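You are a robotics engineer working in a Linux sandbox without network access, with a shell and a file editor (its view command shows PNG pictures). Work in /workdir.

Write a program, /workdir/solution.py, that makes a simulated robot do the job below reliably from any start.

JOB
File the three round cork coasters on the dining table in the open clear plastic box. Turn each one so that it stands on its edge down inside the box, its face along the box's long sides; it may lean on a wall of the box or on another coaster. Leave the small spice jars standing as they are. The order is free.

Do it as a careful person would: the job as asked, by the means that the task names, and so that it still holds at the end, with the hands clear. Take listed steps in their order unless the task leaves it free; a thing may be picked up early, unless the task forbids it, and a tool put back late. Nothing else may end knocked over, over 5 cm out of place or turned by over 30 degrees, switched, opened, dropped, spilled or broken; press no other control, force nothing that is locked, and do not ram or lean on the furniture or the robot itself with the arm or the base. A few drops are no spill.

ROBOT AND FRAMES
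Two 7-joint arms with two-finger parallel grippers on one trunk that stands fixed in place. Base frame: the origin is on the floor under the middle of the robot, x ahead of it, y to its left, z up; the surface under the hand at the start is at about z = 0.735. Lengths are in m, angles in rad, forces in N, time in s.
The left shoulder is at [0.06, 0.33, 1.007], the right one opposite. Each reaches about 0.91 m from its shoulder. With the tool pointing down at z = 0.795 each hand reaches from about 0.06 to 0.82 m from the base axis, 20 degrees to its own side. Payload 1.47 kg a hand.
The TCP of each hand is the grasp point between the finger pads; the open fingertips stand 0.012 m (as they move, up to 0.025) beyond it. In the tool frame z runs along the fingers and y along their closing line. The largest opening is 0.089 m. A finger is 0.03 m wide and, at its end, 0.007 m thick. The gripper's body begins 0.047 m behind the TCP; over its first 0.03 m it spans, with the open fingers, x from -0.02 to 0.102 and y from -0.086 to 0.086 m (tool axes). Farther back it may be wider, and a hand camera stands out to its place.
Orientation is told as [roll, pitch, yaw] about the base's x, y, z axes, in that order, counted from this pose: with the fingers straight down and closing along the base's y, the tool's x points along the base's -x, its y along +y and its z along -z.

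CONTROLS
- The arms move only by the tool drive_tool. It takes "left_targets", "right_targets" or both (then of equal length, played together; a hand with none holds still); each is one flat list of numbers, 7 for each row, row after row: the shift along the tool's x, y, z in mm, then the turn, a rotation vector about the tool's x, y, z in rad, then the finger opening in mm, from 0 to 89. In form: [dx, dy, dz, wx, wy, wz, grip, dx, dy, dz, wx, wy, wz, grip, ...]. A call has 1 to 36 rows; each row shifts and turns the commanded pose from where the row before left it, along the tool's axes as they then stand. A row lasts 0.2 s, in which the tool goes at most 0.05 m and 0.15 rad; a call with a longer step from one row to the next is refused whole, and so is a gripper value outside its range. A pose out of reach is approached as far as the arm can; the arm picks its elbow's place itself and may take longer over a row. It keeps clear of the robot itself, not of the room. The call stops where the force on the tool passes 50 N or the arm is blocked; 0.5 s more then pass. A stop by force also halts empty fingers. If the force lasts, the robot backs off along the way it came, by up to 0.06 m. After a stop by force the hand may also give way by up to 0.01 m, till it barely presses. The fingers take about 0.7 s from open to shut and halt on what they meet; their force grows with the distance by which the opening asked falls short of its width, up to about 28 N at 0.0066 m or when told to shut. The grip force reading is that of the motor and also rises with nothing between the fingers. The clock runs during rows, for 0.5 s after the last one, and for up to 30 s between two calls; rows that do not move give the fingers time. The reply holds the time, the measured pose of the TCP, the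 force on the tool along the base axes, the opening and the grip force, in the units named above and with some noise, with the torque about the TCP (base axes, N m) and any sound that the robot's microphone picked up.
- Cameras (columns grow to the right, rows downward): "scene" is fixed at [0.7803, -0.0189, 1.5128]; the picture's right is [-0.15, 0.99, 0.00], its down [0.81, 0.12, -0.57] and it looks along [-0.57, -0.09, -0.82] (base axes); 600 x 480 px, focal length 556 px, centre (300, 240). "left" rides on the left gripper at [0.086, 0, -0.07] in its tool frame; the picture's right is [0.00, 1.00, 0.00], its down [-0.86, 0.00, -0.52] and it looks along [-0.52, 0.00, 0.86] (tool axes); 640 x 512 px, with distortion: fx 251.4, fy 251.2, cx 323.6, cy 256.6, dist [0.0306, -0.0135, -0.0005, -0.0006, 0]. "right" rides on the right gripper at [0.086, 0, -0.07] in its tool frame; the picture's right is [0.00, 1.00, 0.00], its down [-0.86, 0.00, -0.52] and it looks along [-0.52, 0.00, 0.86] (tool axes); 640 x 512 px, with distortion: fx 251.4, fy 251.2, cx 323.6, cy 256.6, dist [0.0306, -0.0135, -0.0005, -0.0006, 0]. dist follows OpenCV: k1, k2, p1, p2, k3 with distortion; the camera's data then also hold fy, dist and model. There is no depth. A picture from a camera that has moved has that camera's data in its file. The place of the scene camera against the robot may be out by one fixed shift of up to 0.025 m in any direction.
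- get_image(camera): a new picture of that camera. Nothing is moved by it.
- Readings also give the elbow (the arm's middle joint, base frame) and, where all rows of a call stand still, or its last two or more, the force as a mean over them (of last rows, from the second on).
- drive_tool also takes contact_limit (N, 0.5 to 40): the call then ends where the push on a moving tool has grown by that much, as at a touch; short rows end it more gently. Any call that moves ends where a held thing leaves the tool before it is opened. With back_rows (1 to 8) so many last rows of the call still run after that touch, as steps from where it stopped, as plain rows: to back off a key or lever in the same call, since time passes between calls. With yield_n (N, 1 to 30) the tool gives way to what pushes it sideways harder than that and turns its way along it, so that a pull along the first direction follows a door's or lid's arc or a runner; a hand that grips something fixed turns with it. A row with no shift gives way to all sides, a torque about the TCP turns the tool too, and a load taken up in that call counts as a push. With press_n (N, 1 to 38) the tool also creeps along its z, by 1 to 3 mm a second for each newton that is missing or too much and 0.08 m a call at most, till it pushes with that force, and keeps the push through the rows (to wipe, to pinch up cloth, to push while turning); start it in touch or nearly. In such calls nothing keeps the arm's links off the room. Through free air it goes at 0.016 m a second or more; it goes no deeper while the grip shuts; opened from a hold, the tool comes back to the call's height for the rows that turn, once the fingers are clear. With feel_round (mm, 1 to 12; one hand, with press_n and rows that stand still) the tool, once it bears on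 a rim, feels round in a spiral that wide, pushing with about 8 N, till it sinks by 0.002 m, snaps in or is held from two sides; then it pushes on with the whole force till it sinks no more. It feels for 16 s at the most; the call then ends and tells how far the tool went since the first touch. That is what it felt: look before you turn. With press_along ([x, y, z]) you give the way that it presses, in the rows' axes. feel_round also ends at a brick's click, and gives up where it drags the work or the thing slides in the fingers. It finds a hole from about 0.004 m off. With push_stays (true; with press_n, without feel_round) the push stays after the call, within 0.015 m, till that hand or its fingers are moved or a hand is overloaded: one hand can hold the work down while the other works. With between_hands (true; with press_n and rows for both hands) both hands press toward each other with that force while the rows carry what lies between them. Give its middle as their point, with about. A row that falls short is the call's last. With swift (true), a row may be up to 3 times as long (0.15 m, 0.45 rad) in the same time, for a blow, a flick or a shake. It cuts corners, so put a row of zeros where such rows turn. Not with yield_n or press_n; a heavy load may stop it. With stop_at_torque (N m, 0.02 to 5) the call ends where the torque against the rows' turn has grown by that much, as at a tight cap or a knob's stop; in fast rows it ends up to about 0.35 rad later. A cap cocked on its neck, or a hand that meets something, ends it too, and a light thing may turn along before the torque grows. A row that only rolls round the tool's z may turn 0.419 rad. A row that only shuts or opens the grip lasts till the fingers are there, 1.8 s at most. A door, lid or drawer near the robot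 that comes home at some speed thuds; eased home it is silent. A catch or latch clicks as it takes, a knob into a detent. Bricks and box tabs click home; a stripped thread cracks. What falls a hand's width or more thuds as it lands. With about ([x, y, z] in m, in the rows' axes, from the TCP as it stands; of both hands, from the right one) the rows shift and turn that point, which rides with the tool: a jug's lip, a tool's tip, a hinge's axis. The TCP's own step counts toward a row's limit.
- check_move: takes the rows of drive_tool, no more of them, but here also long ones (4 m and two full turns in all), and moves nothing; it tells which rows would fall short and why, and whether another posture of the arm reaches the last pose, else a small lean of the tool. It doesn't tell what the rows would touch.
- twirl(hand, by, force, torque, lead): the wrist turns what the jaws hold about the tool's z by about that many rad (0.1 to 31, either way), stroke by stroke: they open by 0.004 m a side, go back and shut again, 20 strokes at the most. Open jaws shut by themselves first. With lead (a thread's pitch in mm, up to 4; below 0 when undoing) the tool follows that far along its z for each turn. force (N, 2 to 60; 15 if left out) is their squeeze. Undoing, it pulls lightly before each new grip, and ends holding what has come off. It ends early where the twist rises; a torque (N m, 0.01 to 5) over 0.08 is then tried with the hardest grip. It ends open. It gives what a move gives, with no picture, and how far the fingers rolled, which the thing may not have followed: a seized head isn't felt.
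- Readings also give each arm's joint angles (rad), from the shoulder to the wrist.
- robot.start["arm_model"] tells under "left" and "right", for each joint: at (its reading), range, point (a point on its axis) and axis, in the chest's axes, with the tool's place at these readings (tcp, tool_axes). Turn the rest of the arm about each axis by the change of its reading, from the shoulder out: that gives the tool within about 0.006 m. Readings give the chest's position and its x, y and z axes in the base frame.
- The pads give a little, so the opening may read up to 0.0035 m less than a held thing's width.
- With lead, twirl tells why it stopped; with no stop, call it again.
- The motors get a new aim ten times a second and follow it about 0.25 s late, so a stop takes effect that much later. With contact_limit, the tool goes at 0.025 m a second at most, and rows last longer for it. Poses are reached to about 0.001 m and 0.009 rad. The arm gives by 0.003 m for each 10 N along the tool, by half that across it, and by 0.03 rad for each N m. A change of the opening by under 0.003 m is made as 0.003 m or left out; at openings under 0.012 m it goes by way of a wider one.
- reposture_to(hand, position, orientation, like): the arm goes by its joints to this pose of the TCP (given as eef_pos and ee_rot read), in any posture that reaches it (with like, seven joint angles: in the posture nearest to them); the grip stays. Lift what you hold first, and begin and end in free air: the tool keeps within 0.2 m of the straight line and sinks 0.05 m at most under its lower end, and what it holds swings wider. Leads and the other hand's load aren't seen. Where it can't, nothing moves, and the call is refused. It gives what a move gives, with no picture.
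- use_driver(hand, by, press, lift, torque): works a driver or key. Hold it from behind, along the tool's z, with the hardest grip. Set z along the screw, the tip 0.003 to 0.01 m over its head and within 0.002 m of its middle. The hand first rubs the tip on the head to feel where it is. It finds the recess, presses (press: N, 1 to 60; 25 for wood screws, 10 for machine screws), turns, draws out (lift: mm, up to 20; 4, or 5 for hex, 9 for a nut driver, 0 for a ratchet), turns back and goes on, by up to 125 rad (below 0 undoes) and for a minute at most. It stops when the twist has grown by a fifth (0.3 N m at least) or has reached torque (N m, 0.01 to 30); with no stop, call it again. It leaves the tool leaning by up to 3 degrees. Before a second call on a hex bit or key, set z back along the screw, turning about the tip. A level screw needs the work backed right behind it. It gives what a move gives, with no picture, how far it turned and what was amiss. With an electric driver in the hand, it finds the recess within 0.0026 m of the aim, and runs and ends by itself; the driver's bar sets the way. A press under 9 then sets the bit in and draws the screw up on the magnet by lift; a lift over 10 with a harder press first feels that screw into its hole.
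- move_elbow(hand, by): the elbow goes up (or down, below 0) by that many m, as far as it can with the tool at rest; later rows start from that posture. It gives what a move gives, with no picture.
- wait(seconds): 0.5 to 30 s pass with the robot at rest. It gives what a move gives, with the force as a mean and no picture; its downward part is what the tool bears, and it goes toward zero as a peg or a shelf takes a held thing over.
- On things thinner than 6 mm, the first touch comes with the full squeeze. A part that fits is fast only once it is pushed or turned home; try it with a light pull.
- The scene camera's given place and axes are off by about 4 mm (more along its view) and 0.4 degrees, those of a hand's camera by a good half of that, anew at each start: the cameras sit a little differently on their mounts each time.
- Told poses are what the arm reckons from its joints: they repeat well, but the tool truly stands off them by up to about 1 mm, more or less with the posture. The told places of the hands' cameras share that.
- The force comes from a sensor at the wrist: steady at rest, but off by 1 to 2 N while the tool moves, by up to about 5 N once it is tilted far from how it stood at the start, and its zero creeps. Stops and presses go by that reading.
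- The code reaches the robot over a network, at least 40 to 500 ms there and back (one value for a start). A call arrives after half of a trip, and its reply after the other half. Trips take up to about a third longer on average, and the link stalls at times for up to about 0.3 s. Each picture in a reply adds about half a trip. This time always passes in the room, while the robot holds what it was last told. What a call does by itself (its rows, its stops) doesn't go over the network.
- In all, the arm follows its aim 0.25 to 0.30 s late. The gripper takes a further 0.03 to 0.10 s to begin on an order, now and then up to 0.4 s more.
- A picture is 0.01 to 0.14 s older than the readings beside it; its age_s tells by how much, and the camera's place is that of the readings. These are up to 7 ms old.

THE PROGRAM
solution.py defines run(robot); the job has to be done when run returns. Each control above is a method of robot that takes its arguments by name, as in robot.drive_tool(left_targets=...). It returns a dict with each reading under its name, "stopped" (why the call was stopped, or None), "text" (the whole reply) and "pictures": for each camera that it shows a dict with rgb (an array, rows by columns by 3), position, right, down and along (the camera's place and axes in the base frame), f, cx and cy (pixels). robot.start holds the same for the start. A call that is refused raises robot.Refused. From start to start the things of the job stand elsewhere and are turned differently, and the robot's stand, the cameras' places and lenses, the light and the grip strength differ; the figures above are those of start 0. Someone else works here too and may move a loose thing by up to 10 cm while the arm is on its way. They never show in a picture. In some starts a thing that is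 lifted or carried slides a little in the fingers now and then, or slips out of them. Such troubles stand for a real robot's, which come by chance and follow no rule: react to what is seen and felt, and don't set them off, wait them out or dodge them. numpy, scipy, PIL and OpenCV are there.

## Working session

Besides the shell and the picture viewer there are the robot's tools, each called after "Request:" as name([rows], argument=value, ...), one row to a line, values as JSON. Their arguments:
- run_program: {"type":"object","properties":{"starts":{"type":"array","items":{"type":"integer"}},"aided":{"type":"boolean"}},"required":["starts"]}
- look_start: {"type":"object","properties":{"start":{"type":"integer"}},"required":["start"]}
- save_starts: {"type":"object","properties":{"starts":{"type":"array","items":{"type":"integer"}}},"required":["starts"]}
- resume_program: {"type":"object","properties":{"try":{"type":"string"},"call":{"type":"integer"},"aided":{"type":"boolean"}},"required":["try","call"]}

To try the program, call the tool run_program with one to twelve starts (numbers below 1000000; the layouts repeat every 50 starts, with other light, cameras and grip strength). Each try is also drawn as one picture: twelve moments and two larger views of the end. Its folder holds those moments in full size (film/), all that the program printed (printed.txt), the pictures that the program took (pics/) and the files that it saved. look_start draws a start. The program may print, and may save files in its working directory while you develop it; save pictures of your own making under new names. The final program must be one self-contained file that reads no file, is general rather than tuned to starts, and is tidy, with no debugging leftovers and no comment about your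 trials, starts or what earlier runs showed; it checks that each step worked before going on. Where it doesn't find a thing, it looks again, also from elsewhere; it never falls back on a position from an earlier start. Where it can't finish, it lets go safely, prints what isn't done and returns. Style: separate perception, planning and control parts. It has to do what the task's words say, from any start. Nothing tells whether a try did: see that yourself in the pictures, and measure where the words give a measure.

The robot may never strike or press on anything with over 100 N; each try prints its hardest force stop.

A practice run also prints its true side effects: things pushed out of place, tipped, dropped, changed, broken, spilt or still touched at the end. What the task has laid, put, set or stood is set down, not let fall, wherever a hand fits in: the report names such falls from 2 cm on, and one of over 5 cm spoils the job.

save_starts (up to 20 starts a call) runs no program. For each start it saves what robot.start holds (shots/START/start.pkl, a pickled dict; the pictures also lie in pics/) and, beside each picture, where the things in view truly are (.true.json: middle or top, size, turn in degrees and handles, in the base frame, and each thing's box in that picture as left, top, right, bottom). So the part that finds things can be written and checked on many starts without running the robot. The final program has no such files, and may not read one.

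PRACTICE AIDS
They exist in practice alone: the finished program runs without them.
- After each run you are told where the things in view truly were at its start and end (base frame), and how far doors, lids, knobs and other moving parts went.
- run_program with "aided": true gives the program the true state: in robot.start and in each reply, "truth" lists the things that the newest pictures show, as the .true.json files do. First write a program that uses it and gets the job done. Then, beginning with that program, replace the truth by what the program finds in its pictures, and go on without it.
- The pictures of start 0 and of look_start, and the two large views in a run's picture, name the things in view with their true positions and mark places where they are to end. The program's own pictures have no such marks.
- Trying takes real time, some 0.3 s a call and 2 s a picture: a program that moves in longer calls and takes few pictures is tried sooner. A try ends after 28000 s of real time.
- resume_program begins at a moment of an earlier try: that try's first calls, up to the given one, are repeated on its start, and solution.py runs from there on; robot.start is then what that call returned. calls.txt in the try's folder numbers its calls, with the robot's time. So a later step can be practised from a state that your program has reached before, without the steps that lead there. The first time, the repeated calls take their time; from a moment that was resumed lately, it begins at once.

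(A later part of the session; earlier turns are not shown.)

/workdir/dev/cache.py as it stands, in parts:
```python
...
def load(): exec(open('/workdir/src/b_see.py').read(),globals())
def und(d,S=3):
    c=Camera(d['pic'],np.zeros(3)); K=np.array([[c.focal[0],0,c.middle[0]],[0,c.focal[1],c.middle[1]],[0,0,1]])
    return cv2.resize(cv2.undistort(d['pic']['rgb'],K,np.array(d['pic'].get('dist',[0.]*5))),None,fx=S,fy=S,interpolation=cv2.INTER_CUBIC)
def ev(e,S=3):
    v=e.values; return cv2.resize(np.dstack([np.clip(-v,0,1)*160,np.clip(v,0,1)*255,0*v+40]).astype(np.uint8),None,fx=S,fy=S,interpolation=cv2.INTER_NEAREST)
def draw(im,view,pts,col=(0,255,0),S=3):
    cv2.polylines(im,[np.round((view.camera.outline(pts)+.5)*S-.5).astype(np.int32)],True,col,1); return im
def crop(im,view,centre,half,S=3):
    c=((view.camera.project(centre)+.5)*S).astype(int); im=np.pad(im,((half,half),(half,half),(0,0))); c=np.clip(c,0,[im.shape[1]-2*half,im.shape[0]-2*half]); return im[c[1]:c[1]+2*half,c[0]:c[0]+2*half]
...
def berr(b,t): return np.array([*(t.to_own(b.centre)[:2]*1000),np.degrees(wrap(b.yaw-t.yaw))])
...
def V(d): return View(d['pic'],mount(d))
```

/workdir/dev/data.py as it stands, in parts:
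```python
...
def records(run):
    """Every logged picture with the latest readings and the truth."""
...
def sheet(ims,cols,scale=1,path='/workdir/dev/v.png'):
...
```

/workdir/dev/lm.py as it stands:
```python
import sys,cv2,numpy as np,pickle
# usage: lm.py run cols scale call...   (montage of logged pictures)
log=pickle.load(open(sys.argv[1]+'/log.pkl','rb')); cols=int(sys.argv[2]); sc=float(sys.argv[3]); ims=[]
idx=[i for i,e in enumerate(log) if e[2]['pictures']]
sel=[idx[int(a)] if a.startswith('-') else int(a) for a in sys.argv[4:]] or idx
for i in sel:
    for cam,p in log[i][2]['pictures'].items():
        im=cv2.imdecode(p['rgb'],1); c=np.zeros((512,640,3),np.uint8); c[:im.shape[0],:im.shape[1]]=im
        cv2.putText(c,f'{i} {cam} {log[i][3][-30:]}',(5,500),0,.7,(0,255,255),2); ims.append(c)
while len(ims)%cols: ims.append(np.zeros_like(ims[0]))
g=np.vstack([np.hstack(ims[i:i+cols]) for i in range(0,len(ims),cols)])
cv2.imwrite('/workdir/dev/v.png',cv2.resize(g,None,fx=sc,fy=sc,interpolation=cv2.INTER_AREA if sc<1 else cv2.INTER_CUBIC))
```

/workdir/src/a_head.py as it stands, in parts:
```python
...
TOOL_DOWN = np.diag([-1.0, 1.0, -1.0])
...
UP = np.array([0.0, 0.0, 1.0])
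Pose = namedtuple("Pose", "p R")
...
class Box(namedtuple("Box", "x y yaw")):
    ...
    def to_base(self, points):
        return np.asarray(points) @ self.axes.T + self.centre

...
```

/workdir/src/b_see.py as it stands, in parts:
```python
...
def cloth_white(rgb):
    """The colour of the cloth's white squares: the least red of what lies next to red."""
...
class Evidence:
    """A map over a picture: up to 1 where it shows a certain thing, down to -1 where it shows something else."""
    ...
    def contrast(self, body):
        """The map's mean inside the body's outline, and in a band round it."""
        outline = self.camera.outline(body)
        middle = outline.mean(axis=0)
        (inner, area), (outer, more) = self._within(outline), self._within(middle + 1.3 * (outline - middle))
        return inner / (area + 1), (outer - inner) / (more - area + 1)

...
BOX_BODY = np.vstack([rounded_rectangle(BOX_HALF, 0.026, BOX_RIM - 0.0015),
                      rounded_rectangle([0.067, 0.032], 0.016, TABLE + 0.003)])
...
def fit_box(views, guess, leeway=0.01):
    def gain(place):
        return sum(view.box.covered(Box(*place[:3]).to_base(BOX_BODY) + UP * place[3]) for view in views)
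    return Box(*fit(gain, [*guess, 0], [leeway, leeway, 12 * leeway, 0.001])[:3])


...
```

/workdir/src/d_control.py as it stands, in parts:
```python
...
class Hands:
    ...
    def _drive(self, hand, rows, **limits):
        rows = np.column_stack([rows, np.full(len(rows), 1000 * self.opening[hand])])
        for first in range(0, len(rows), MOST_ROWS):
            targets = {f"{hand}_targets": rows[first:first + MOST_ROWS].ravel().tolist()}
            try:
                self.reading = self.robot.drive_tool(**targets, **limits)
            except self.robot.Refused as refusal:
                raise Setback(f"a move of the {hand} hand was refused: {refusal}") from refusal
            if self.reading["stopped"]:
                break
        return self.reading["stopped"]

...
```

Request:
run_program(starts=[23,24,25,27], aided=true)

```text
start 23: the program ran to its end; ended at 314 s after 132 calls; force stops 0; side effects: coaster was dropped, not set down; picture: runs/019_start23/film.png
truly, at the start (base frame, m): cork coaster middle [0.37, 0.0, 0.834], turned 90.0 degrees; food box top [0.566, -0.188, 0.739], turned 86.0 degrees; cork coaster middle [0.45, 0.18, 0.834], turned 90.0 degrees; cork coaster middle [0.45, -0.2, 0.834], turned 90.0 degrees; spice jar middle [0.45, -0.2, 0.781], turned 90.0 degrees; food box middle [0.566, -0.188, 0.765], turned 86.0 degrees; spice jar middle [0.37, 0.0, 0.781], turned 90.0 degrees; spice jar middle [0.45, 0.18, 0.781], turned 90.0 degrees; autumn mug middle [0.588, -0.489, 0.788], turned -130.0 degrees; round trivet middle [0.772, -0.139, 0.739], turned 90.0 degrees
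truly, at the end (base frame, m): cork coaster middle [0.509, -0.143, 0.777], turned 147.0 degrees; food box top [0.565, -0.186, 0.739], turned 87.0 degrees; cork coaster middle [0.567, -0.184, 0.773], turned -20.0 degrees; cork coaster middle [0.575, -0.198, 0.773], turned 177.0 degrees; lid middle [0.45, -0.2, 0.823], turned 90.0 degrees; autumn mug middle [0.588, -0.489, 0.788], turned -130.0 degrees; lid middle [0.45, 0.18, 0.823], turned 90.0 degrees; spice jar middle [0.45, -0.2, 0.781], turned 90.0 degrees; spice jar middle [0.45, 0.18, 0.781], turned 90.0 degrees; plastic tub middle [0.445, -0.71, 0.805], turned 90.0 degrees; food box middle [0.565, -0.186, 0.765], turned 87.0 degrees
Setback: the right hand was stopped: the held thing left the tool.
Setback: the right hand was stopped: the held thing left the tool.
Setback: no hand has a way to a slumped coaster.
Setback: no hand has a way to a slumped coaster.
Setback: no hand has a way to a slumped coaster.
Setback: no hand has a way to a slumped coaster.
Setback: no hand has a way to a slumped coaster.
Setback: no hand has a way to a slumped coaster.
Not done: only 1 of 3 coasters are seen to stand upright in the box.
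l:l7 DROP0.79 DROP0.66 seen [44, -4, 43] t 312.8

start 24: the program ran to its end; ended at 324 s after 148 calls; force stops 0; side effects: coaster was dropped, not set down; picture: runs/019_start24/film.png
truly, at the start (base frame, m): cork coaster middle [0.37, -0.05, 0.834], turned 90.0 degrees; food box top [0.501, -0.103, 0.739], turned -139.0 degrees; cork coaster middle [0.45, 0.13, 0.834], turned 90.0 degrees; cork coaster middle [0.45, -0.25, 0.834], turned 90.0 degrees; spice jar middle [0.45, 0.13, 0.781], turned 90.0 degrees; spice jar middle [0.45, -0.25, 0.781], turned 90.0 degrees; spice jar middle [0.37, -0.05, 0.781], turned 90.0 degrees; food box middle [0.501, -0.103, 0.765], turned -139.0 degrees; autumn mug middle [0.588, -0.539, 0.788], turned -130.0 degrees; round trivet middle [0.772, -0.189, 0.739], turned 90.0 degrees
truly, at the end (base frame, m): cork coaster middle [0.486, -0.07, 0.785], turned 3.0 degrees; food box top [0.501, -0.102, 0.739], turned -138.0 degrees; cork coaster middle [0.438, -0.036, 0.738], turned -103.0 degrees; cork coaster middle [0.517, -0.133, 0.786], turned -160.0 degrees; lid middle [0.45, -0.25, 0.823], turned 90.0 degrees; spice jar middle [0.45, -0.25, 0.781], turned 90.0 degrees; autumn mug middle [0.588, -0.539, 0.788], turned -130.0 degrees; lid middle [0.45, 0.13, 0.823], turned 90.0 degrees; spice jar middle [0.45, 0.13, 0.781], turned 90.0 degrees; plastic tub middle [0.445, -0.76, 0.805], turned 90.0 degrees; oilcloth clip middle [0.232, -0.63, 0.723], turned 90.0 degrees; lid middle [0.37, -0.05, 0.823], turned 90.0 degrees; food box middle [0.501, -0.102, 0.765], turned -138.0 degrees
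Setback: the left hand was stopped: the held thing left the tool.
Setback: no hand has a way to a fallen coaster.
Setback: no hand has a way to a slumped coaster.
Setback: no hand has a way to a slumped coaster.
Setback: no hand has a way to a slumped coaster.
Setback: no hand has a way to a slumped coaster.
Setback: no hand has a way to a slumped coaster.
Setback: no hand has a way to a slumped coaster.
Not done: only 1 of 3 coasters are seen to stand upright in the box.
r:l7 DROP0.37 r:l7 seen [60, 8] t 324.3

start 25: the program ran to its end; ended at 371 s after 174 calls; force stops 0; side effects: coaster was dropped, not set down; picture: runs/019_start25/film.png
truly, at the start (base frame, m): cork coaster middle [0.37, 0.0, 0.834], turned 90.0 degrees; food box top [0.687, 0.033, 0.739], turned -179.0 degrees; cork coaster middle [0.45, 0.18, 0.834], turned 90.0 degrees; cork coaster middle [0.45, -0.2, 0.834], turned 90.0 degrees; spice jar middle [0.45, 0.18, 0.781], turned 90.0 degrees; spice jar middle [0.45, -0.2, 0.781], turned 90.0 degrees; spice jar middle [0.37, 0.0, 0.781], turned 90.0 degrees; autumn mug middle [0.588, -0.489, 0.788], turned -130.0 degrees; round trivet middle [0.772, -0.139, 0.739], turned 90.0 degrees; food box middle [0.687, 0.033, 0.765], turned -179.0 degrees; plastic box lid middle [0.625, -0.625, 0.988], turned 130.0 degrees; paper towel stand middle [0.848, -0.415, 0.887], turned 130.0 degrees
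truly, at the end (base frame, m): cork coaster middle [0.678, -0.002, 0.786], turned 18.0 degrees; food box top [0.686, 0.032, 0.739], turned -178.0 degrees; cork coaster middle [0.694, 0.066, 0.785], turned -174.0 degrees; cork coaster middle [0.63, -0.071, 0.738], turned -45.0 degrees; plastic box lid middle [0.625, -0.625, 0.988], turned 130.0 degrees; lid middle [0.45, -0.2, 0.823], turned 90.0 degrees; lid middle [0.45, 0.18, 0.823], turned 90.0 degrees; autumn mug middle [0.588, -0.489, 0.788], turned -130.0 degrees; spice jar middle [0.45, -0.2, 0.781], turned 90.0 degrees; spice jar middle [0.45, 0.18, 0.781], turned 90.0 degrees; plastic tub middle [0.445, -0.71, 0.805], turned 90.0 degrees; oilcloth clip middle [0.232, -0.58, 0.723], turned 90.0 degrees; steel roasting pan middle [0.71, -0.725, 0.937], turned 130.0 degrees
Setback: the right hand was stopped: the held thing left the tool.
Setback: the left hand was stopped: the held thing left the tool.
Setback: no hand has a way to a fallen coaster.
Setback: no hand has a way to a fallen coaster.
Setback: the slumped coaster is not where it was.
Setback: the slumped coaster is not where it was.
Setback: no hand has a way to a slumped coaster.
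Setback: no hand has a way to a slumped coaster.
Not done: only 1 of 3 coasters are seen to stand upright in the box.
DROP0.64 r:l7 DROP0.14 salvage lay_held l:l7 seen [7, 52] t 370.4

start 27: the program ran to its end; ended at 494 s after 223 calls; force stops 1, the hardest at 50 N; side effects: coaster was dropped, not set down; picture: runs/019_start27/film.png
truly, at the start (base frame, m): cork coaster middle [0.42, 0.05, 0.834], turned 90.0 degrees; food box top [0.624, 0.165, 0.739], turned -105.0 degrees; cork coaster middle [0.5, 0.23, 0.834], turned 90.0 degrees; cork coaster middle [0.5, -0.15, 0.834], turned 90.0 degrees; spice jar middle [0.42, 0.05, 0.781], turned 90.0 degrees; spice jar middle [0.5, -0.15, 0.781], turned 90.0 degrees; spice jar middle [0.5, 0.23, 0.781], turned 90.0 degrees; food box middle [0.624, 0.165, 0.765], turned -105.0 degrees
truly, at the end (base frame, m): cork coaster middle [0.46, 0.166, 0.738], turned -99.0 degrees; food box top [0.623, 0.166, 0.739], turned -104.0 degrees; cork coaster middle [0.593, 0.184, 0.786], turned -115.0 degrees; cork coaster middle [0.518, -0.323, 0.738], turned -154.0 degrees; lid middle [0.5, 0.23, 0.823], turned 90.0 degrees; spice jar middle [0.5, 0.23, 0.781], turned 90.0 degrees; autumn mug middle [0.638, -0.439, 0.788], turned -130.0 degrees; lid middle [0.5, -0.15, 0.823], turned 90.0 degrees; oilcloth clip middle [0.282, -0.53, 0.723], turned 90.0 degrees; spice jar middle [0.5, -0.15, 0.781], turned 90.0 degrees; lid middle [0.42, 0.05, 0.823], turned 90.0 degrees; food box middle [0.623, 0.166, 0.765], turned -104.0 degrees
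Setback: the right hand was stopped: the held thing left the tool.
Setback: the right hand was stopped: the held thing left the tool.
Setback: the left hand was stopped: stopped in row 10 (left hand): the held thing left the tool; the commanded pose is now the measured one.
Setback: no hand has a way to a fallen coaster.
Setback: the box is not where it was.
Setback: the box is not where it was.
Setback: the right hand fell short of its goal.
Setback: the coaster is not in the fingers.
Not done: only 1 of 3 coasters are seen to stand upright in the box.
DROP0.68 DROP0.40 l:l7 salvage lay_held seen [7] t 493.9
```

```bash
cd /workdir; for s in 25 27; do echo == $s; grep -E "^#|STOP|REFUSED|salvage|lay_held" runs/019_start$s/trace.txt | grep -v -E "# (held|slot)" | sed -E 's/\[[-0-9., ]{40,}\] F/F/; s/drive_tool //; s/stopped in row.*(as the tool got|measured one)//' | cut -c1-175 | head -48; done
python - <<'EOF'
exec(open('/workdir/dev/data.py').read())
ims=[]
for s in (23,24,25,27):
    ds=[d for d in records(f'/workdir/runs/019_start{s}') if d['cam']=='scene' and d['i']]
    for d in (ds+[ds[-1]]*2)[:3]: ims.append(d['pic']['rgb'][170:480,60:600])
sheet(ims,3,0.8)
EOF
```

```text
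== 25
# survey  [[0.45, 0.181, 0.834], [0.37, -0.003, 0.834], [0.45, -0.203, 0.834]]
# DROP 0.6366703222247999
# survey  [[0.45, 0.181, 0.834], [0.37, -0.003, 0.834], [0.629, -0.075, 0.738]]
42 run/file_held/feel_for/faulty right t 103.8 STOP  [0.6686, -0.0095, 0.8329] F [-0.6, -0.5, 0.5] w 0.0061 
# check box err -3 1 -0.4 [[1.0, 0.118, 0.01, 0.036, 0.01]]
# DROP 0.14236550874023823
# check box err 1 -1 -0.1 [[-1.0, -1.016, 0.096, 0.023, -0.02]]
# survey  [[0.574, 0.103, 0.738], [0.629, -0.075, 0.738]]
# check box err 1 -1 -0.3 [[-1.0, -0.995, 0.095, 0.026, -0.026]]
# survey  [[0.575, 0.103, 0.738], [0.629, -0.075, 0.738]]
# check box err 1 -1 -1.1 [[1.0, 0.134, 0.008, 0.036, 0.034]]
# survey  [[0.574, 0.103, 0.738], [0.629, -0.075, 0.738]]
94 g/salvage/set_opening/faulty left t 196.9  [0.4197, 0.4204, 1.0603] F [-0.2, 0.2, 1.0] w 0.0889 
95 g/salvage/follow/faulty left t 200.4  [0.5376, 0.0925, 0.9453] F [0.0, 0.5, 0.2] w 0.0889 
96 get_image g/salvage/look_at_lying/look/picture left
97 salvage/move/follow/faulty left t 208.5  [0.5368, 0.0924, 0.7649] F [-0.4, 0.2, 0.3] w 0.0889 
98 g/salvage/feel_for/faulty left t 211.4 STOP  [0.5379, 0.094, 0.7473] F [0.0, 0.1, 0.4] w 0.0889 
99 salvage/move/follow/faulty left t 212.2  [0.5377, 0.0938, 0.7495] F [-0.3, 0.2, 0.0] w 0.0889 
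100 salvage/take/set_opening/faulty left t 213.9  [0.5382, 0.0935, 0.7508] F [-1.6, 1.1, 4.7] w 0.0806 
101 salvage/move/follow/faulty left t 219.5  [0.5374, 0.0943, 0.9446] F [-0.2, 0.2, -0.2] w 0.0806 
102 g/lay_held/follow/faulty left t 221.7  [0.4124, 0.1714, 0.9571] F [-0.1, 0.3, -0.2] w 0.0806 
103 lay_held/move/follow/faulty left t 224.9  [0.4117, 0.1709, 0.8621] F [-0.1, 0.3, 0.2] w 0.0806 
104 g/lay_held/feel_for/faulty left t 227.4 STOP  [0.4124, 0.1715, 0.8469] F [-0.6, 0.3, 0.4] w 0.0806 
105 g/lay_held/set_opening/faulty left t 228.6  [0.4124, 0.1715, 0.8469] F [-0.3, 0.3, 0.1] w 0.0889 
106 lay_held/move/follow/faulty left t 232.2  [0.4122, 0.1709, 0.9583] F [-0.1, 0.3, -0.1] w 0.0889 
107 reposture_to g/lay_held/park/go_to/reposture left t 234.4  [0.4205, 0.4192, 1.0599] F [-0.2, 0.2, 1.0] w 0.0889 
122 run/file_held/feel_for/faulty left t 269.6 STOP  [0.6851, 0.0722, 0.8347] F [-0.1, -1.3, 0.8] w 0.0061 
# check box err 0 -1 -0.4 [[-1.0, 0.132, -0.009, 0.036, 0.009], [1.0, 0.727, 0.035, 0.082, 0.032]]
# check box err 1 -1 -2.7 [[-1.0, 0.131, -0.009, 0.035, 0.045], [1.0, 0.81, 0.041, 0.11, 0.058]]
# survey  [[0.629, -0.075, 0.738]]
# check box err 1 -1 -2.7 [[-1.0, 0.127, -0.009, 0.035, 0.043], [1.0, 0.883, 0.041, 0.117, 0.052]]
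# survey  [[0.629, -0.075, 0.738]]
# check box err -0 -2 -2.8 [[-1.0, 0.127, -0.007, 0.035, 0.045], [1.0, 0.913, 0.042, 0.122, 0.03]]
# survey  [[0.629, -0.075, 0.738]]
== 27
# survey box err -1 -3 1.2 [[0.5, -0.149, 0.834], [0.498, 0.231, 0.834], [0.419, 0.051, 0.834]]
# DROP 0.6834560237620233
# survey box err -1 -2 1.1 [[0.499, 0.231, 0.834], [0.419, 0.051, 0.834], [0.612, -0.008, 0.738]]
# DROP 0.40414588907068894
# check box err -1 -1 0.5 []
# check box err -1 -1 0.4 []
# check box err -1 -1 0.4 []
# survey box err -1 -1 0.4 [[0.499, 0.231, 0.834], [0.612, -0.008, 0.738]]
83 run/file_held/feel_for/faulty left t 184.9 STOP  [0.5883, 0.1855, 0.8357] F [0.1, -0.6, 0.6] w 0.006 
# check box err -2 -1 -0.3 [[1.0, 0.118, 0.009, 0.035, -0.003]]
89 g/salvage/set_opening/faulty left t 197.8  [0.4201, 0.4196, 1.0601] F [0.3, -0.2, -0.7] w 0.0883 
90 g/salvage/follow/faulty left t 201.8  [0.5757, -0.0171, 0.946] F [0.0, -0.1, 0.3] w 0.0883 
91 get_image g/salvage/look_at_lying/look/picture left
92 salvage/move/follow/faulty left t 210.3  [0.5793, -0.0202, 0.7651] F [0.3, -0.5, 0.4] w 0.0883 
93 g/salvage/feel_for/faulty left t 213.4 STOP  [0.5779, -0.0196, 0.7475] F [-0.4, -0.6, 0.8] w 0.0888 
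94 salvage/move/follow/faulty left t 214.4  [0.5777, -0.0196, 0.7495] F [-0.3, -0.5, 0.1] w 0.0883 
95 salvage/take/set_opening/faulty left t 216.3  [0.5783, -0.0202, 0.7515] F [0.2, -1.2, 2.9] w 0.0792 
96 salvage/move/follow/faulty left t 218.7 STOP  [0.5771, -0.0191, 0.8104] F [-0.5, -0.5, 0.6] w 0.066 
# check box err -2 -1 -0.1 [[1.0, 0.117, 0.009, 0.035, -0.01]]
# check box err -2 -1 -0.5 [[1.0, 0.12, 0.009, 0.035, -0.004], [-1.0, -0.857, -0.12, 0.029, 0.071]]
# survey box err -2 -1 -0.5 [[0.644, 0.011, 0.738]]
# check box err -1 -1 -0.2 [[1.0, 0.118, 0.01, 0.035, -0.009]]
# check box err -2 -1 -0.2 [[1.0, 0.118, 0.009, 0.035, -0.008]]
# survey box err -2 -1 -0.2 [[0.644, 0.01, 0.738], [0.458, 0.167, 0.738]]
138 g/salvage/set_opening/faulty left t 299.3  [0.42, 0.4195, 1.0602] F [0.5, 0.0, -0.6] w 0.0888 
139 g/salvage/follow/faulty left t 303.3  [0.6116, -0.0078, 0.9459] F [0.2, -0.2, 0.3] w 0.0888 
140 get_image g/salvage/look_at_lying/look/picture left
141 salvage/move/follow/faulty left t 311.8  [0.6142, -0.0098, 0.765] F [0.2, -0.5, 0.4] w 0.0888 
142 g/salvage/feel_for/faulty left t 314.8 STOP  [0.6142, -0.0102, 0.7472] F [0.3, -0.7, 0.5] w 0.0888 
143 salvage/move/follow/faulty left t 315.7  [0.6144, -0.0101, 0.7497] F [0.3, -0.5, 0.3] w 0.0888 
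144 salvage/take/set_opening/faulty left t 317.6  [0.6153, -0.0099, 0.7503] F [0.6, -1.1, 1.9] w 0.082 
145 salvage/move/follow/faulty left t 323.4  [0.6108, -0.0091, 0.9448] F [0.0, -0.4, 0.0] w 0.082 
146 g/lay_held/follow/faulty left t 326.2  [0.4624, -0.1555, 0.9581] F [0.0, -0.2, 0.1] w 0.082 
147 lay_held/move/follow/faulty left t 329.7  [0.4635, -0.1559, 0.8608] F [0.2, -0.5, 0.5] w 0.082 
148 g/lay_held/feel_for/faulty left t 332.3 STOP  [0.464, -0.1561, 0.8469] F [0.0, -0.3, 0.9] w 0.082 
149 g/lay_held/set_opening/faulty left t 333.7  [0.4639, -0.1562, 0.8468] F [0.1, -0.6, 0.3] w 0.0888 
150 lay_held/move/follow/faulty left t 337.4  [0.464, -0.1565, 0.9585] F [0.3, -0.6, 0.3] w 0.0888 
151 reposture_to g/lay_held/park/go_to/reposture left t 339.6  [0.4197, 0.42, 1.0593] F [0.5, -0.4, -0.8] w 0.0888 
# survey box err -3 -2 -0.0 [[0.458, 0.168, 0.738]]
189 reposture_to run/g/survey/go_to/reposture right t 412.9 STOP stopped (right hand): the held thing left the tool; the commanded pose is now the measured one [0.4831, -0.292
# check box err -2 -1 -0.4 [[1.0, 0.12, 0.009, 0.035, -0.007]]
# check box err -2 -0 -0.4 [[1.0, 0.117, 0.009, 0.035, -0.006]]
# survey box err -2 -0 -0.4 [[0.527, -0.345, 0.738], [0.458, 0.168, 0.738]]
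211 g/salvage/set_opening/faulty right t 451.2  [0.4197, -0.4196, 1.06] F [0.7, 0.6, 0.0] w 0.0888 
212 g/salvage/follow/faulty right t 454.2  [0.5448, -0.3765, 0.9456] F [0.2, 0.0, 0.1] w 0.0888 
213 get_image g/salvage/look_at_lying/look/picture right
214 salvage/move/follow/faulty right t 462.7  [0.5446, -0.3756, 0.7653] F [0.3, 0.1, -0.2] w 0.0888 
215 g/salvage/feel_for/faulty right t 465.7 STOP  [0.5452, -0.3772, 0.7474] F [0.1, 0.0, 0.4] w 0.0888 
```

View /workdir/dev/v.png

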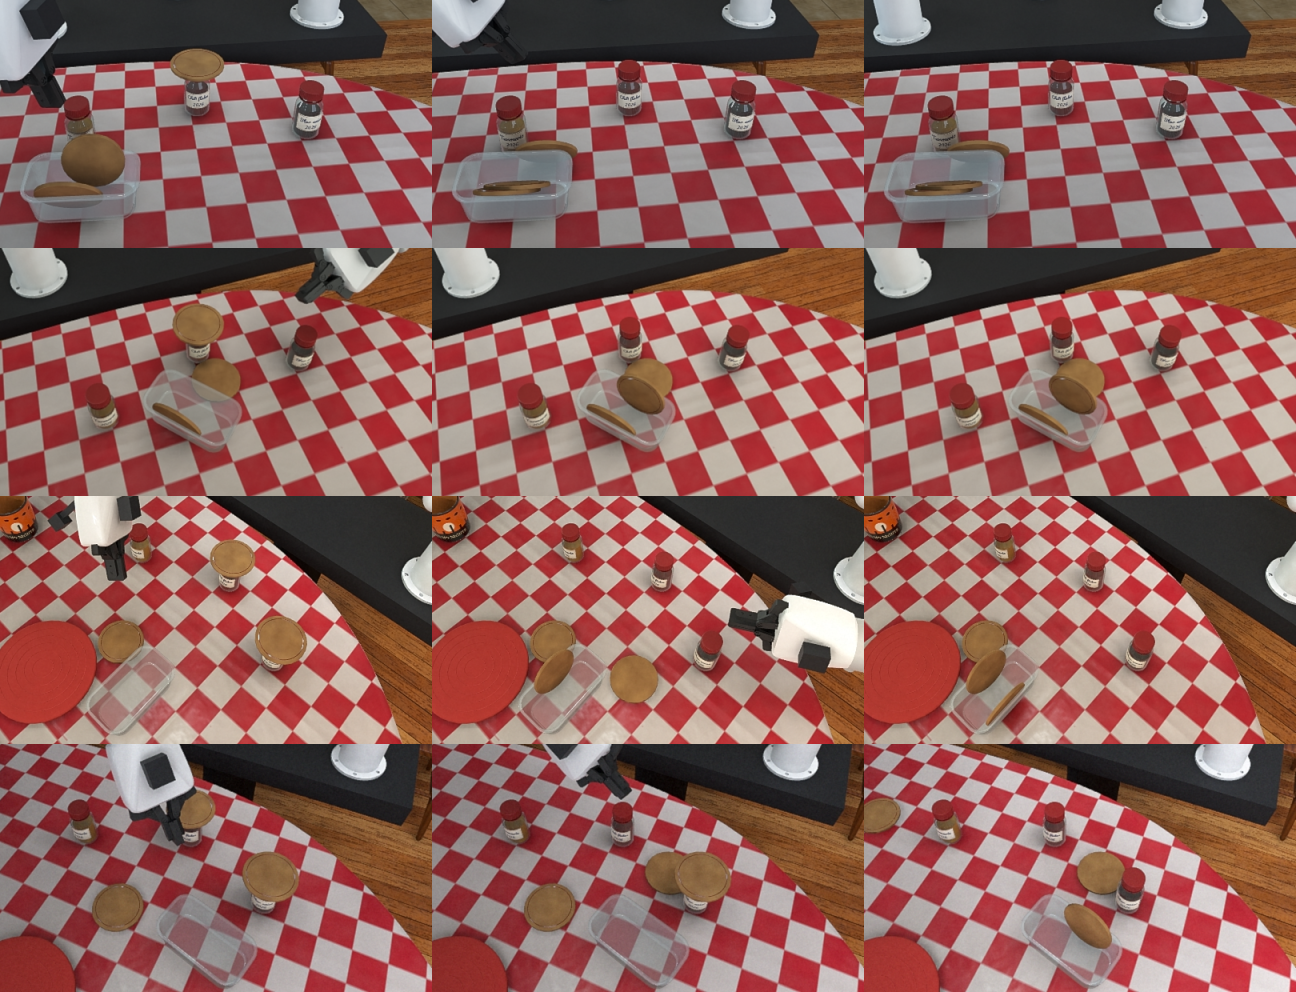

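```bash
cd /workdir; awk '$1>=152 && $1<=190 || /^#/ {print}' runs/019_start27/trace.txt | sed -n '/^152/,/^190/p' | sed -E 's/drive_tool //; s/\/faulty//; s/stopped in row.*(as the tool got|measured one)//' | cut -c1-215; grep -n "50 N\|force on the tool passed" runs/019_start27/trace.txt | cut -c1-300; python dev/lm.py runs/019_start27 3 0.6 $(grep -E "get_image.*look_past_held" runs/019_start27/trace.txt | awk '$1>152{print $1}')
```

```text
152 run/pinch_next/set_opening right t 342.5  [0.4202, -0.4198, 1.06] [-0.447, -0.279, 0.023, 2.065, 0.279, 1.491, 1.103] F [0.5, 0.2, 0.1] w 0.024 
153 run/pinch_next/follow right t 348.1  [0.4617, -0.2354, 0.9502] [-0.393, 0.077, -0.012, 2.62, 1.595, 1.559, 2.018] F [1.7, 1.0, 0.9] w 0.024 
154 get_image run/pinch_next/look_at_lying/look/picture right
155 pinch_next/move/follow right t 350.3  [0.4607, -0.2356, 0.8344] [-0.396, 0.504, -0.014, 2.498, 1.604, 1.573, 1.709] F [1.2, 0.6, 0.5] w 0.024 
156 get_image run/run/pinch_next/look/picture right
157 pinch_next/move/follow right t 353.4  [0.4797, -0.1943, 0.8351] [-0.328, 0.511, 0.059, 2.478, 1.721, 1.518, 1.717] F [1.7, 0.8, 0.7] w 0.024 
158 pinch_next/take/set_opening right t 355.0  [0.4797, -0.1945, 0.8351] [-0.328, 0.511, 0.059, 2.478, 1.721, 1.518, 1.717] F [1.7, 0.7, 0.7] w 0.006 
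159 pinch_next/move/follow right t 356.8  [0.4791, -0.1944, 0.9499] [-0.332, 0.091, 0.075, 2.608, 1.73, 1.492, 2.002] F [1.6, 0.8, 0.4] w 0.006 
160 file_held/carry_to_box/follow right t 362.6  [0.6437, 0.1294, 0.9567] [0.517, 0.784, 0.136, 1.061, 0.215, 0.995, 2.33] F [0.7, 0.0, 0.2] w 0.006 
161 get_image g/look_past_held/look_at_box/look/picture right
162 reposture_to run/withdraw/park/go_to/reposture left t 364.0  [0.4199, 0.4199, 1.0597] [-0.431, -0.283, 0.012, 2.068, 0.274, 1.484, 1.108] F [0.4, -0.1, -1.0] w 0.0888 
163 reposture_to run/withdraw/park/go_to/reposture right t 366.4  [0.4199, -0.4201, 1.0599] [-0.447, -0.281, 0.023, 2.066, 0.281, 1.489, 1.105] F [0.7, 0.1, 0.3] w 0.006 
164 reposture_to run/g/survey/go_to/reposture left t 369.1  [0.4996, 0.1509, 1.0694] [0.377, -0.042, -0.026, 1.803, 0.073, 1.351, 1.911] F [0.1, -0.1, -0.5] w 0.0888 
165 get_image run/g/survey/look/picture left
166 reposture_to g/survey/park/go_to/reposture left t 372.2  [0.4206, 0.4192, 1.0604] [-0.442, -0.281, 0.021, 2.065, 0.279, 1.487, 1.107] F [0.5, -0.2, -1.0] w 0.0888 
167 reposture_to run/g/survey/go_to/reposture right t 374.9  [0.5, -0.1509, 1.0703] [0.38, -0.038, -0.031, 1.796, 0.079, 1.36, 1.904] F [0.3, -0.1, 0.0] w 0.006 
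168 get_image run/g/survey/look/picture right
169 reposture_to g/survey/park/go_to/reposture right t 378.0  [0.4203, -0.4191, 1.0598] [-0.443, -0.284, 0.021, 2.07, 0.279, 1.484, 1.103] F [0.7, 0.3, 0.3] w 0.006 
170 reposture_to run/g/survey/go_to/reposture left t 380.8  [0.62, 0.3012, 1.0198] [0.054, 0.286, -0.005, 1.525, 0.003, 1.326, 1.62] F [0.2, -0.6, -0.1] w 0.0888 
171 get_image run/g/survey/look/picture left
172 reposture_to g/survey/park/go_to/reposture left t 383.6  [0.4199, 0.42, 1.0603] [-0.445, -0.283, 0.023, 2.066, 0.278, 1.489, 1.105] F [0.5, 0.0, -0.9] w 0.0888 
173 reposture_to run/g/survey/go_to/reposture right t 386.0  [0.6196, -0.3, 1.0194] [0.047, 0.288, 0.007, 1.525, -0.003, 1.33, 1.63] F [0.0, 0.2, -0.5] w 0.006 
174 get_image run/g/survey/look/picture right
175 reposture_to g/survey/park/go_to/reposture right t 388.0  [0.4198, -0.4208, 1.0594] [-0.454, -0.279, 0.028, 2.065, 0.279, 1.491, 1.1] F [0.7, -0.2, -0.4] w 0.006 
176 reposture_to run/g/survey/go_to/reposture left t 389.9  [0.3996, 0.3999, 1.0703] [-0.168, -0.463, 0.023, 2.192, -0.087, 1.4, 1.438] F [0.0, -0.4, 0.0] w 0.0888 
177 get_image run/g/survey/look/picture left
178 reposture_to g/survey/park/go_to/reposture left t 391.9  [0.4202, 0.4204, 1.0605] [-0.44, -0.284, 0.016, 2.07, 0.279, 1.484, 1.105] F [0.4, 0.2, -1.1] w 0.0888 
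179 reposture_to run/g/survey/go_to/reposture right t 393.4  [0.3994, -0.4003, 1.0698] [-0.164, -0.463, 0.019, 2.194, -0.089, 1.396, 1.443] F [0.1, -0.4, -0.2] w 0.006 
180 get_image run/g/survey/look/picture right
181 reposture_to g/survey/park/go_to/reposture right t 395.9  [0.4194, -0.4196, 1.0603] [-0.44, -0.284, 0.016, 2.07, 0.279, 1.485, 1.107] F [0.7, 0.3, 0.0] w 0.006 
# survey box err -3 -2 -0.0 [[0.458, 0.168, 0.738]]
182 file_held/carry_to_box/follow right t 402.9  [0.6411, 0.1319, 0.9554] [0.367, 0.812, 0.408, 1.072, -0.028, 0.979, 2.433] F [0.6, 0.7, 0.1] w 0.006 
183 get_image g/look_past_held/look_at_box/look/picture right
184 reposture_to run/withdraw/park/go_to/reposture left t 404.3  [0.4201, 0.42, 1.0604] [-0.44, -0.286, 0.017, 2.07, 0.279, 1.484, 1.105] F [0.4, 0.0, -0.9] w 0.0888 
185 reposture_to run/withdraw/park/go_to/reposture right t 406.9  [0.4196, -0.4191, 1.0599] [-0.447, -0.283, 0.024, 2.068, 0.281, 1.491, 1.107] F [0.7, 0.3, 0.2] w 0.006 
186 reposture_to run/g/survey/go_to/reposture left t 409.0  [0.5003, 0.1498, 1.0704] [0.389, -0.038, -0.035, 1.796, 0.075, 1.354, 1.911] F [0.0, 0.0, -0.8] w 0.0888 
187 get_image run/g/survey/look/picture left
188 reposture_to g/survey/park/go_to/reposture left t 411.3  [0.4194, 0.4204, 1.0599] [-0.452, -0.284, 0.026, 2.07, 0.281, 1.487, 1.098] F [0.4, 0.4, -1.3] w 0.0888 
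189 reposture_to run/g/survey/go_to/reposture right t 412.9 STOP stopped (right hand): the held thing left the tool; the commanded pose is now the measured one [0.4831, -0.2926, 1.0654] [0.0, -0.188, -0.017, 1.97, 0
190 survey/go_to/follow right t 415.2  [0.5015, -0.158, 1.0694] [0.131, -0.042, 0.202, 1.799, 0.077, 1.358, 1.904] F [0.1, 0.0, 0.1] w 0.0 
295:217 drive_tool salvage/take/set_opening/faulty right t 468.1 STOP stopped in row 1 (right hand): the force on the tool passed its limit at 50 N (the readings are from after the stop); the commanded pose is now the measured one [0.5488, -0.3777, 0.7597] [-0.239, 0.421, 0.141, 2.155, -0.106, 0.576
```

View /workdir/dev/v.png

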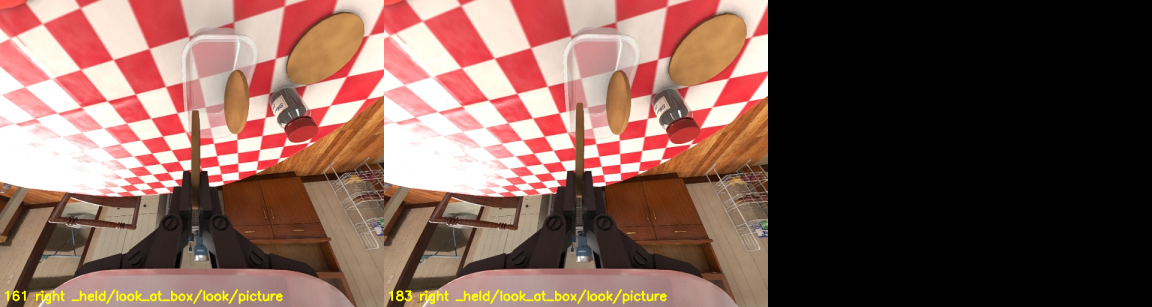

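```bash
cd /workdir; cat > dev/t15.py <<'EOF'
exec(open('/workdir/dev/cache.py').read())
ims=[]
D=records('/workdir/runs/019_start27')
for i in (161,183,165):
    d=[d for d in D if d['i']==i][0]
    v=V(d); t=d['box']; b=fit_box([v],t,.001); b2=fit_box([v],b,.003)
    print(berr(b,t),berr(b2,t),v.box.contrast(b.to_base(BOX_BODY)),Evidence(v.camera,np.maximum(-v.box.values,0)).contrast(b.to_base(BOX_BODY)),cloth_white(d['pic']['rgb'].astype(np.float32)))
    for im in (und(d),ev(v.box)):
        draw(im,v,t.to_base(BOX_BODY),(0,0,255)); draw(im,v,b2.to_base(BOX_BODY),(255,255,0))
        ims.append(crop(im,v,t.centre+UP*.77,400))
sheet(ims[0::2]+ims[1::2],3,0.55)
EOF
python dev/t15.py; python - <<'EOF'
exec(open('/workdir/dev/data.py').read())
log=pickle.load(open('/workdir/runs/019_start27/log.pkl','rb'))
for i in range(158,190):
    n,k,r,tag=log[i]; C=[t for t in r.get('truth') or [] if t['name']=='cork coaster']
    if 'right_eef_pos' in r and C:
        P=Pose(np.array(r['right_eef_pos']),Rotation.from_euler('xyz',r['right_ee_rot']).as_matrix()@TOOL_DOWN)
        print(i,r['clock'],(1000*min(((np.array(t['centre'])-P.p)@P.R for t in C),key=np.linalg.norm)).round(),end='; ')
EOF
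```

```text
[14.514 -0.327 -2.243] [22.582 -0.785 -7.565] (np.float64(0.49432124671882793), np.float64(-0.06627669690102458)) (np.float64(0.01943744258902347), np.float64(0.3260754908771443)) [256. 254. 241.]
[16.642 -1.27  -3.783] [23.551 -1.353 -7.968] (np.float64(0.5235738108116622), np.float64(-0.0524833632893683)) (np.float64(0.02846180450804964), np.float64(0.3200077817629502)) [256. 255. 244.]
[-1.452 -2.538  0.109] [-1.674 -3.076  0.256] (np.float64(0.42192911420450296), np.float64(-0.4225911213984012)) (np.float64(0.0009756875371188164), np.float64(0.440846981590013)) [193. 188. 188.]
158 355.0 [ 0. -0. 49.]; 159 356.8 [ 1. -0. 50.]; 160 362.6 [ 6. -0. 54.]; 162 364.0 [ 6.  0. 54.]; 163 366.4 [ 7. -0. 53.]; 164 369.1 [ 6.  1. 53.]; 166 372.2 [ 6.  1. 53.]; 167 374.9 [ 7. -0. 54.]; 169 378.0 [ 7.  0. 54.]; 170 380.8 [ 7.  0. 54.]; 172 383.6 [ 7.  0. 54.]; 173 386.0 [ 7.  0. 53.]; 175 388.0 [ 9.  1. 60.]; 176 389.9 [10.  1. 61.]; 178 391.9 [ 9.  1. 61.]; 179 393.4 [10.  0. 61.]; 181 395.9 [10.  0. 61.]; 182 402.9 [11. -0. 63.]; 184 404.3 [11.  0. 63.]; 185 406.9 [14.  0. 67.]; 186 409.0 [14. -0. 67.]; 188 411.3 [14. -0. 67.]; 189 412.9 [115. -43. 311.]; 
```

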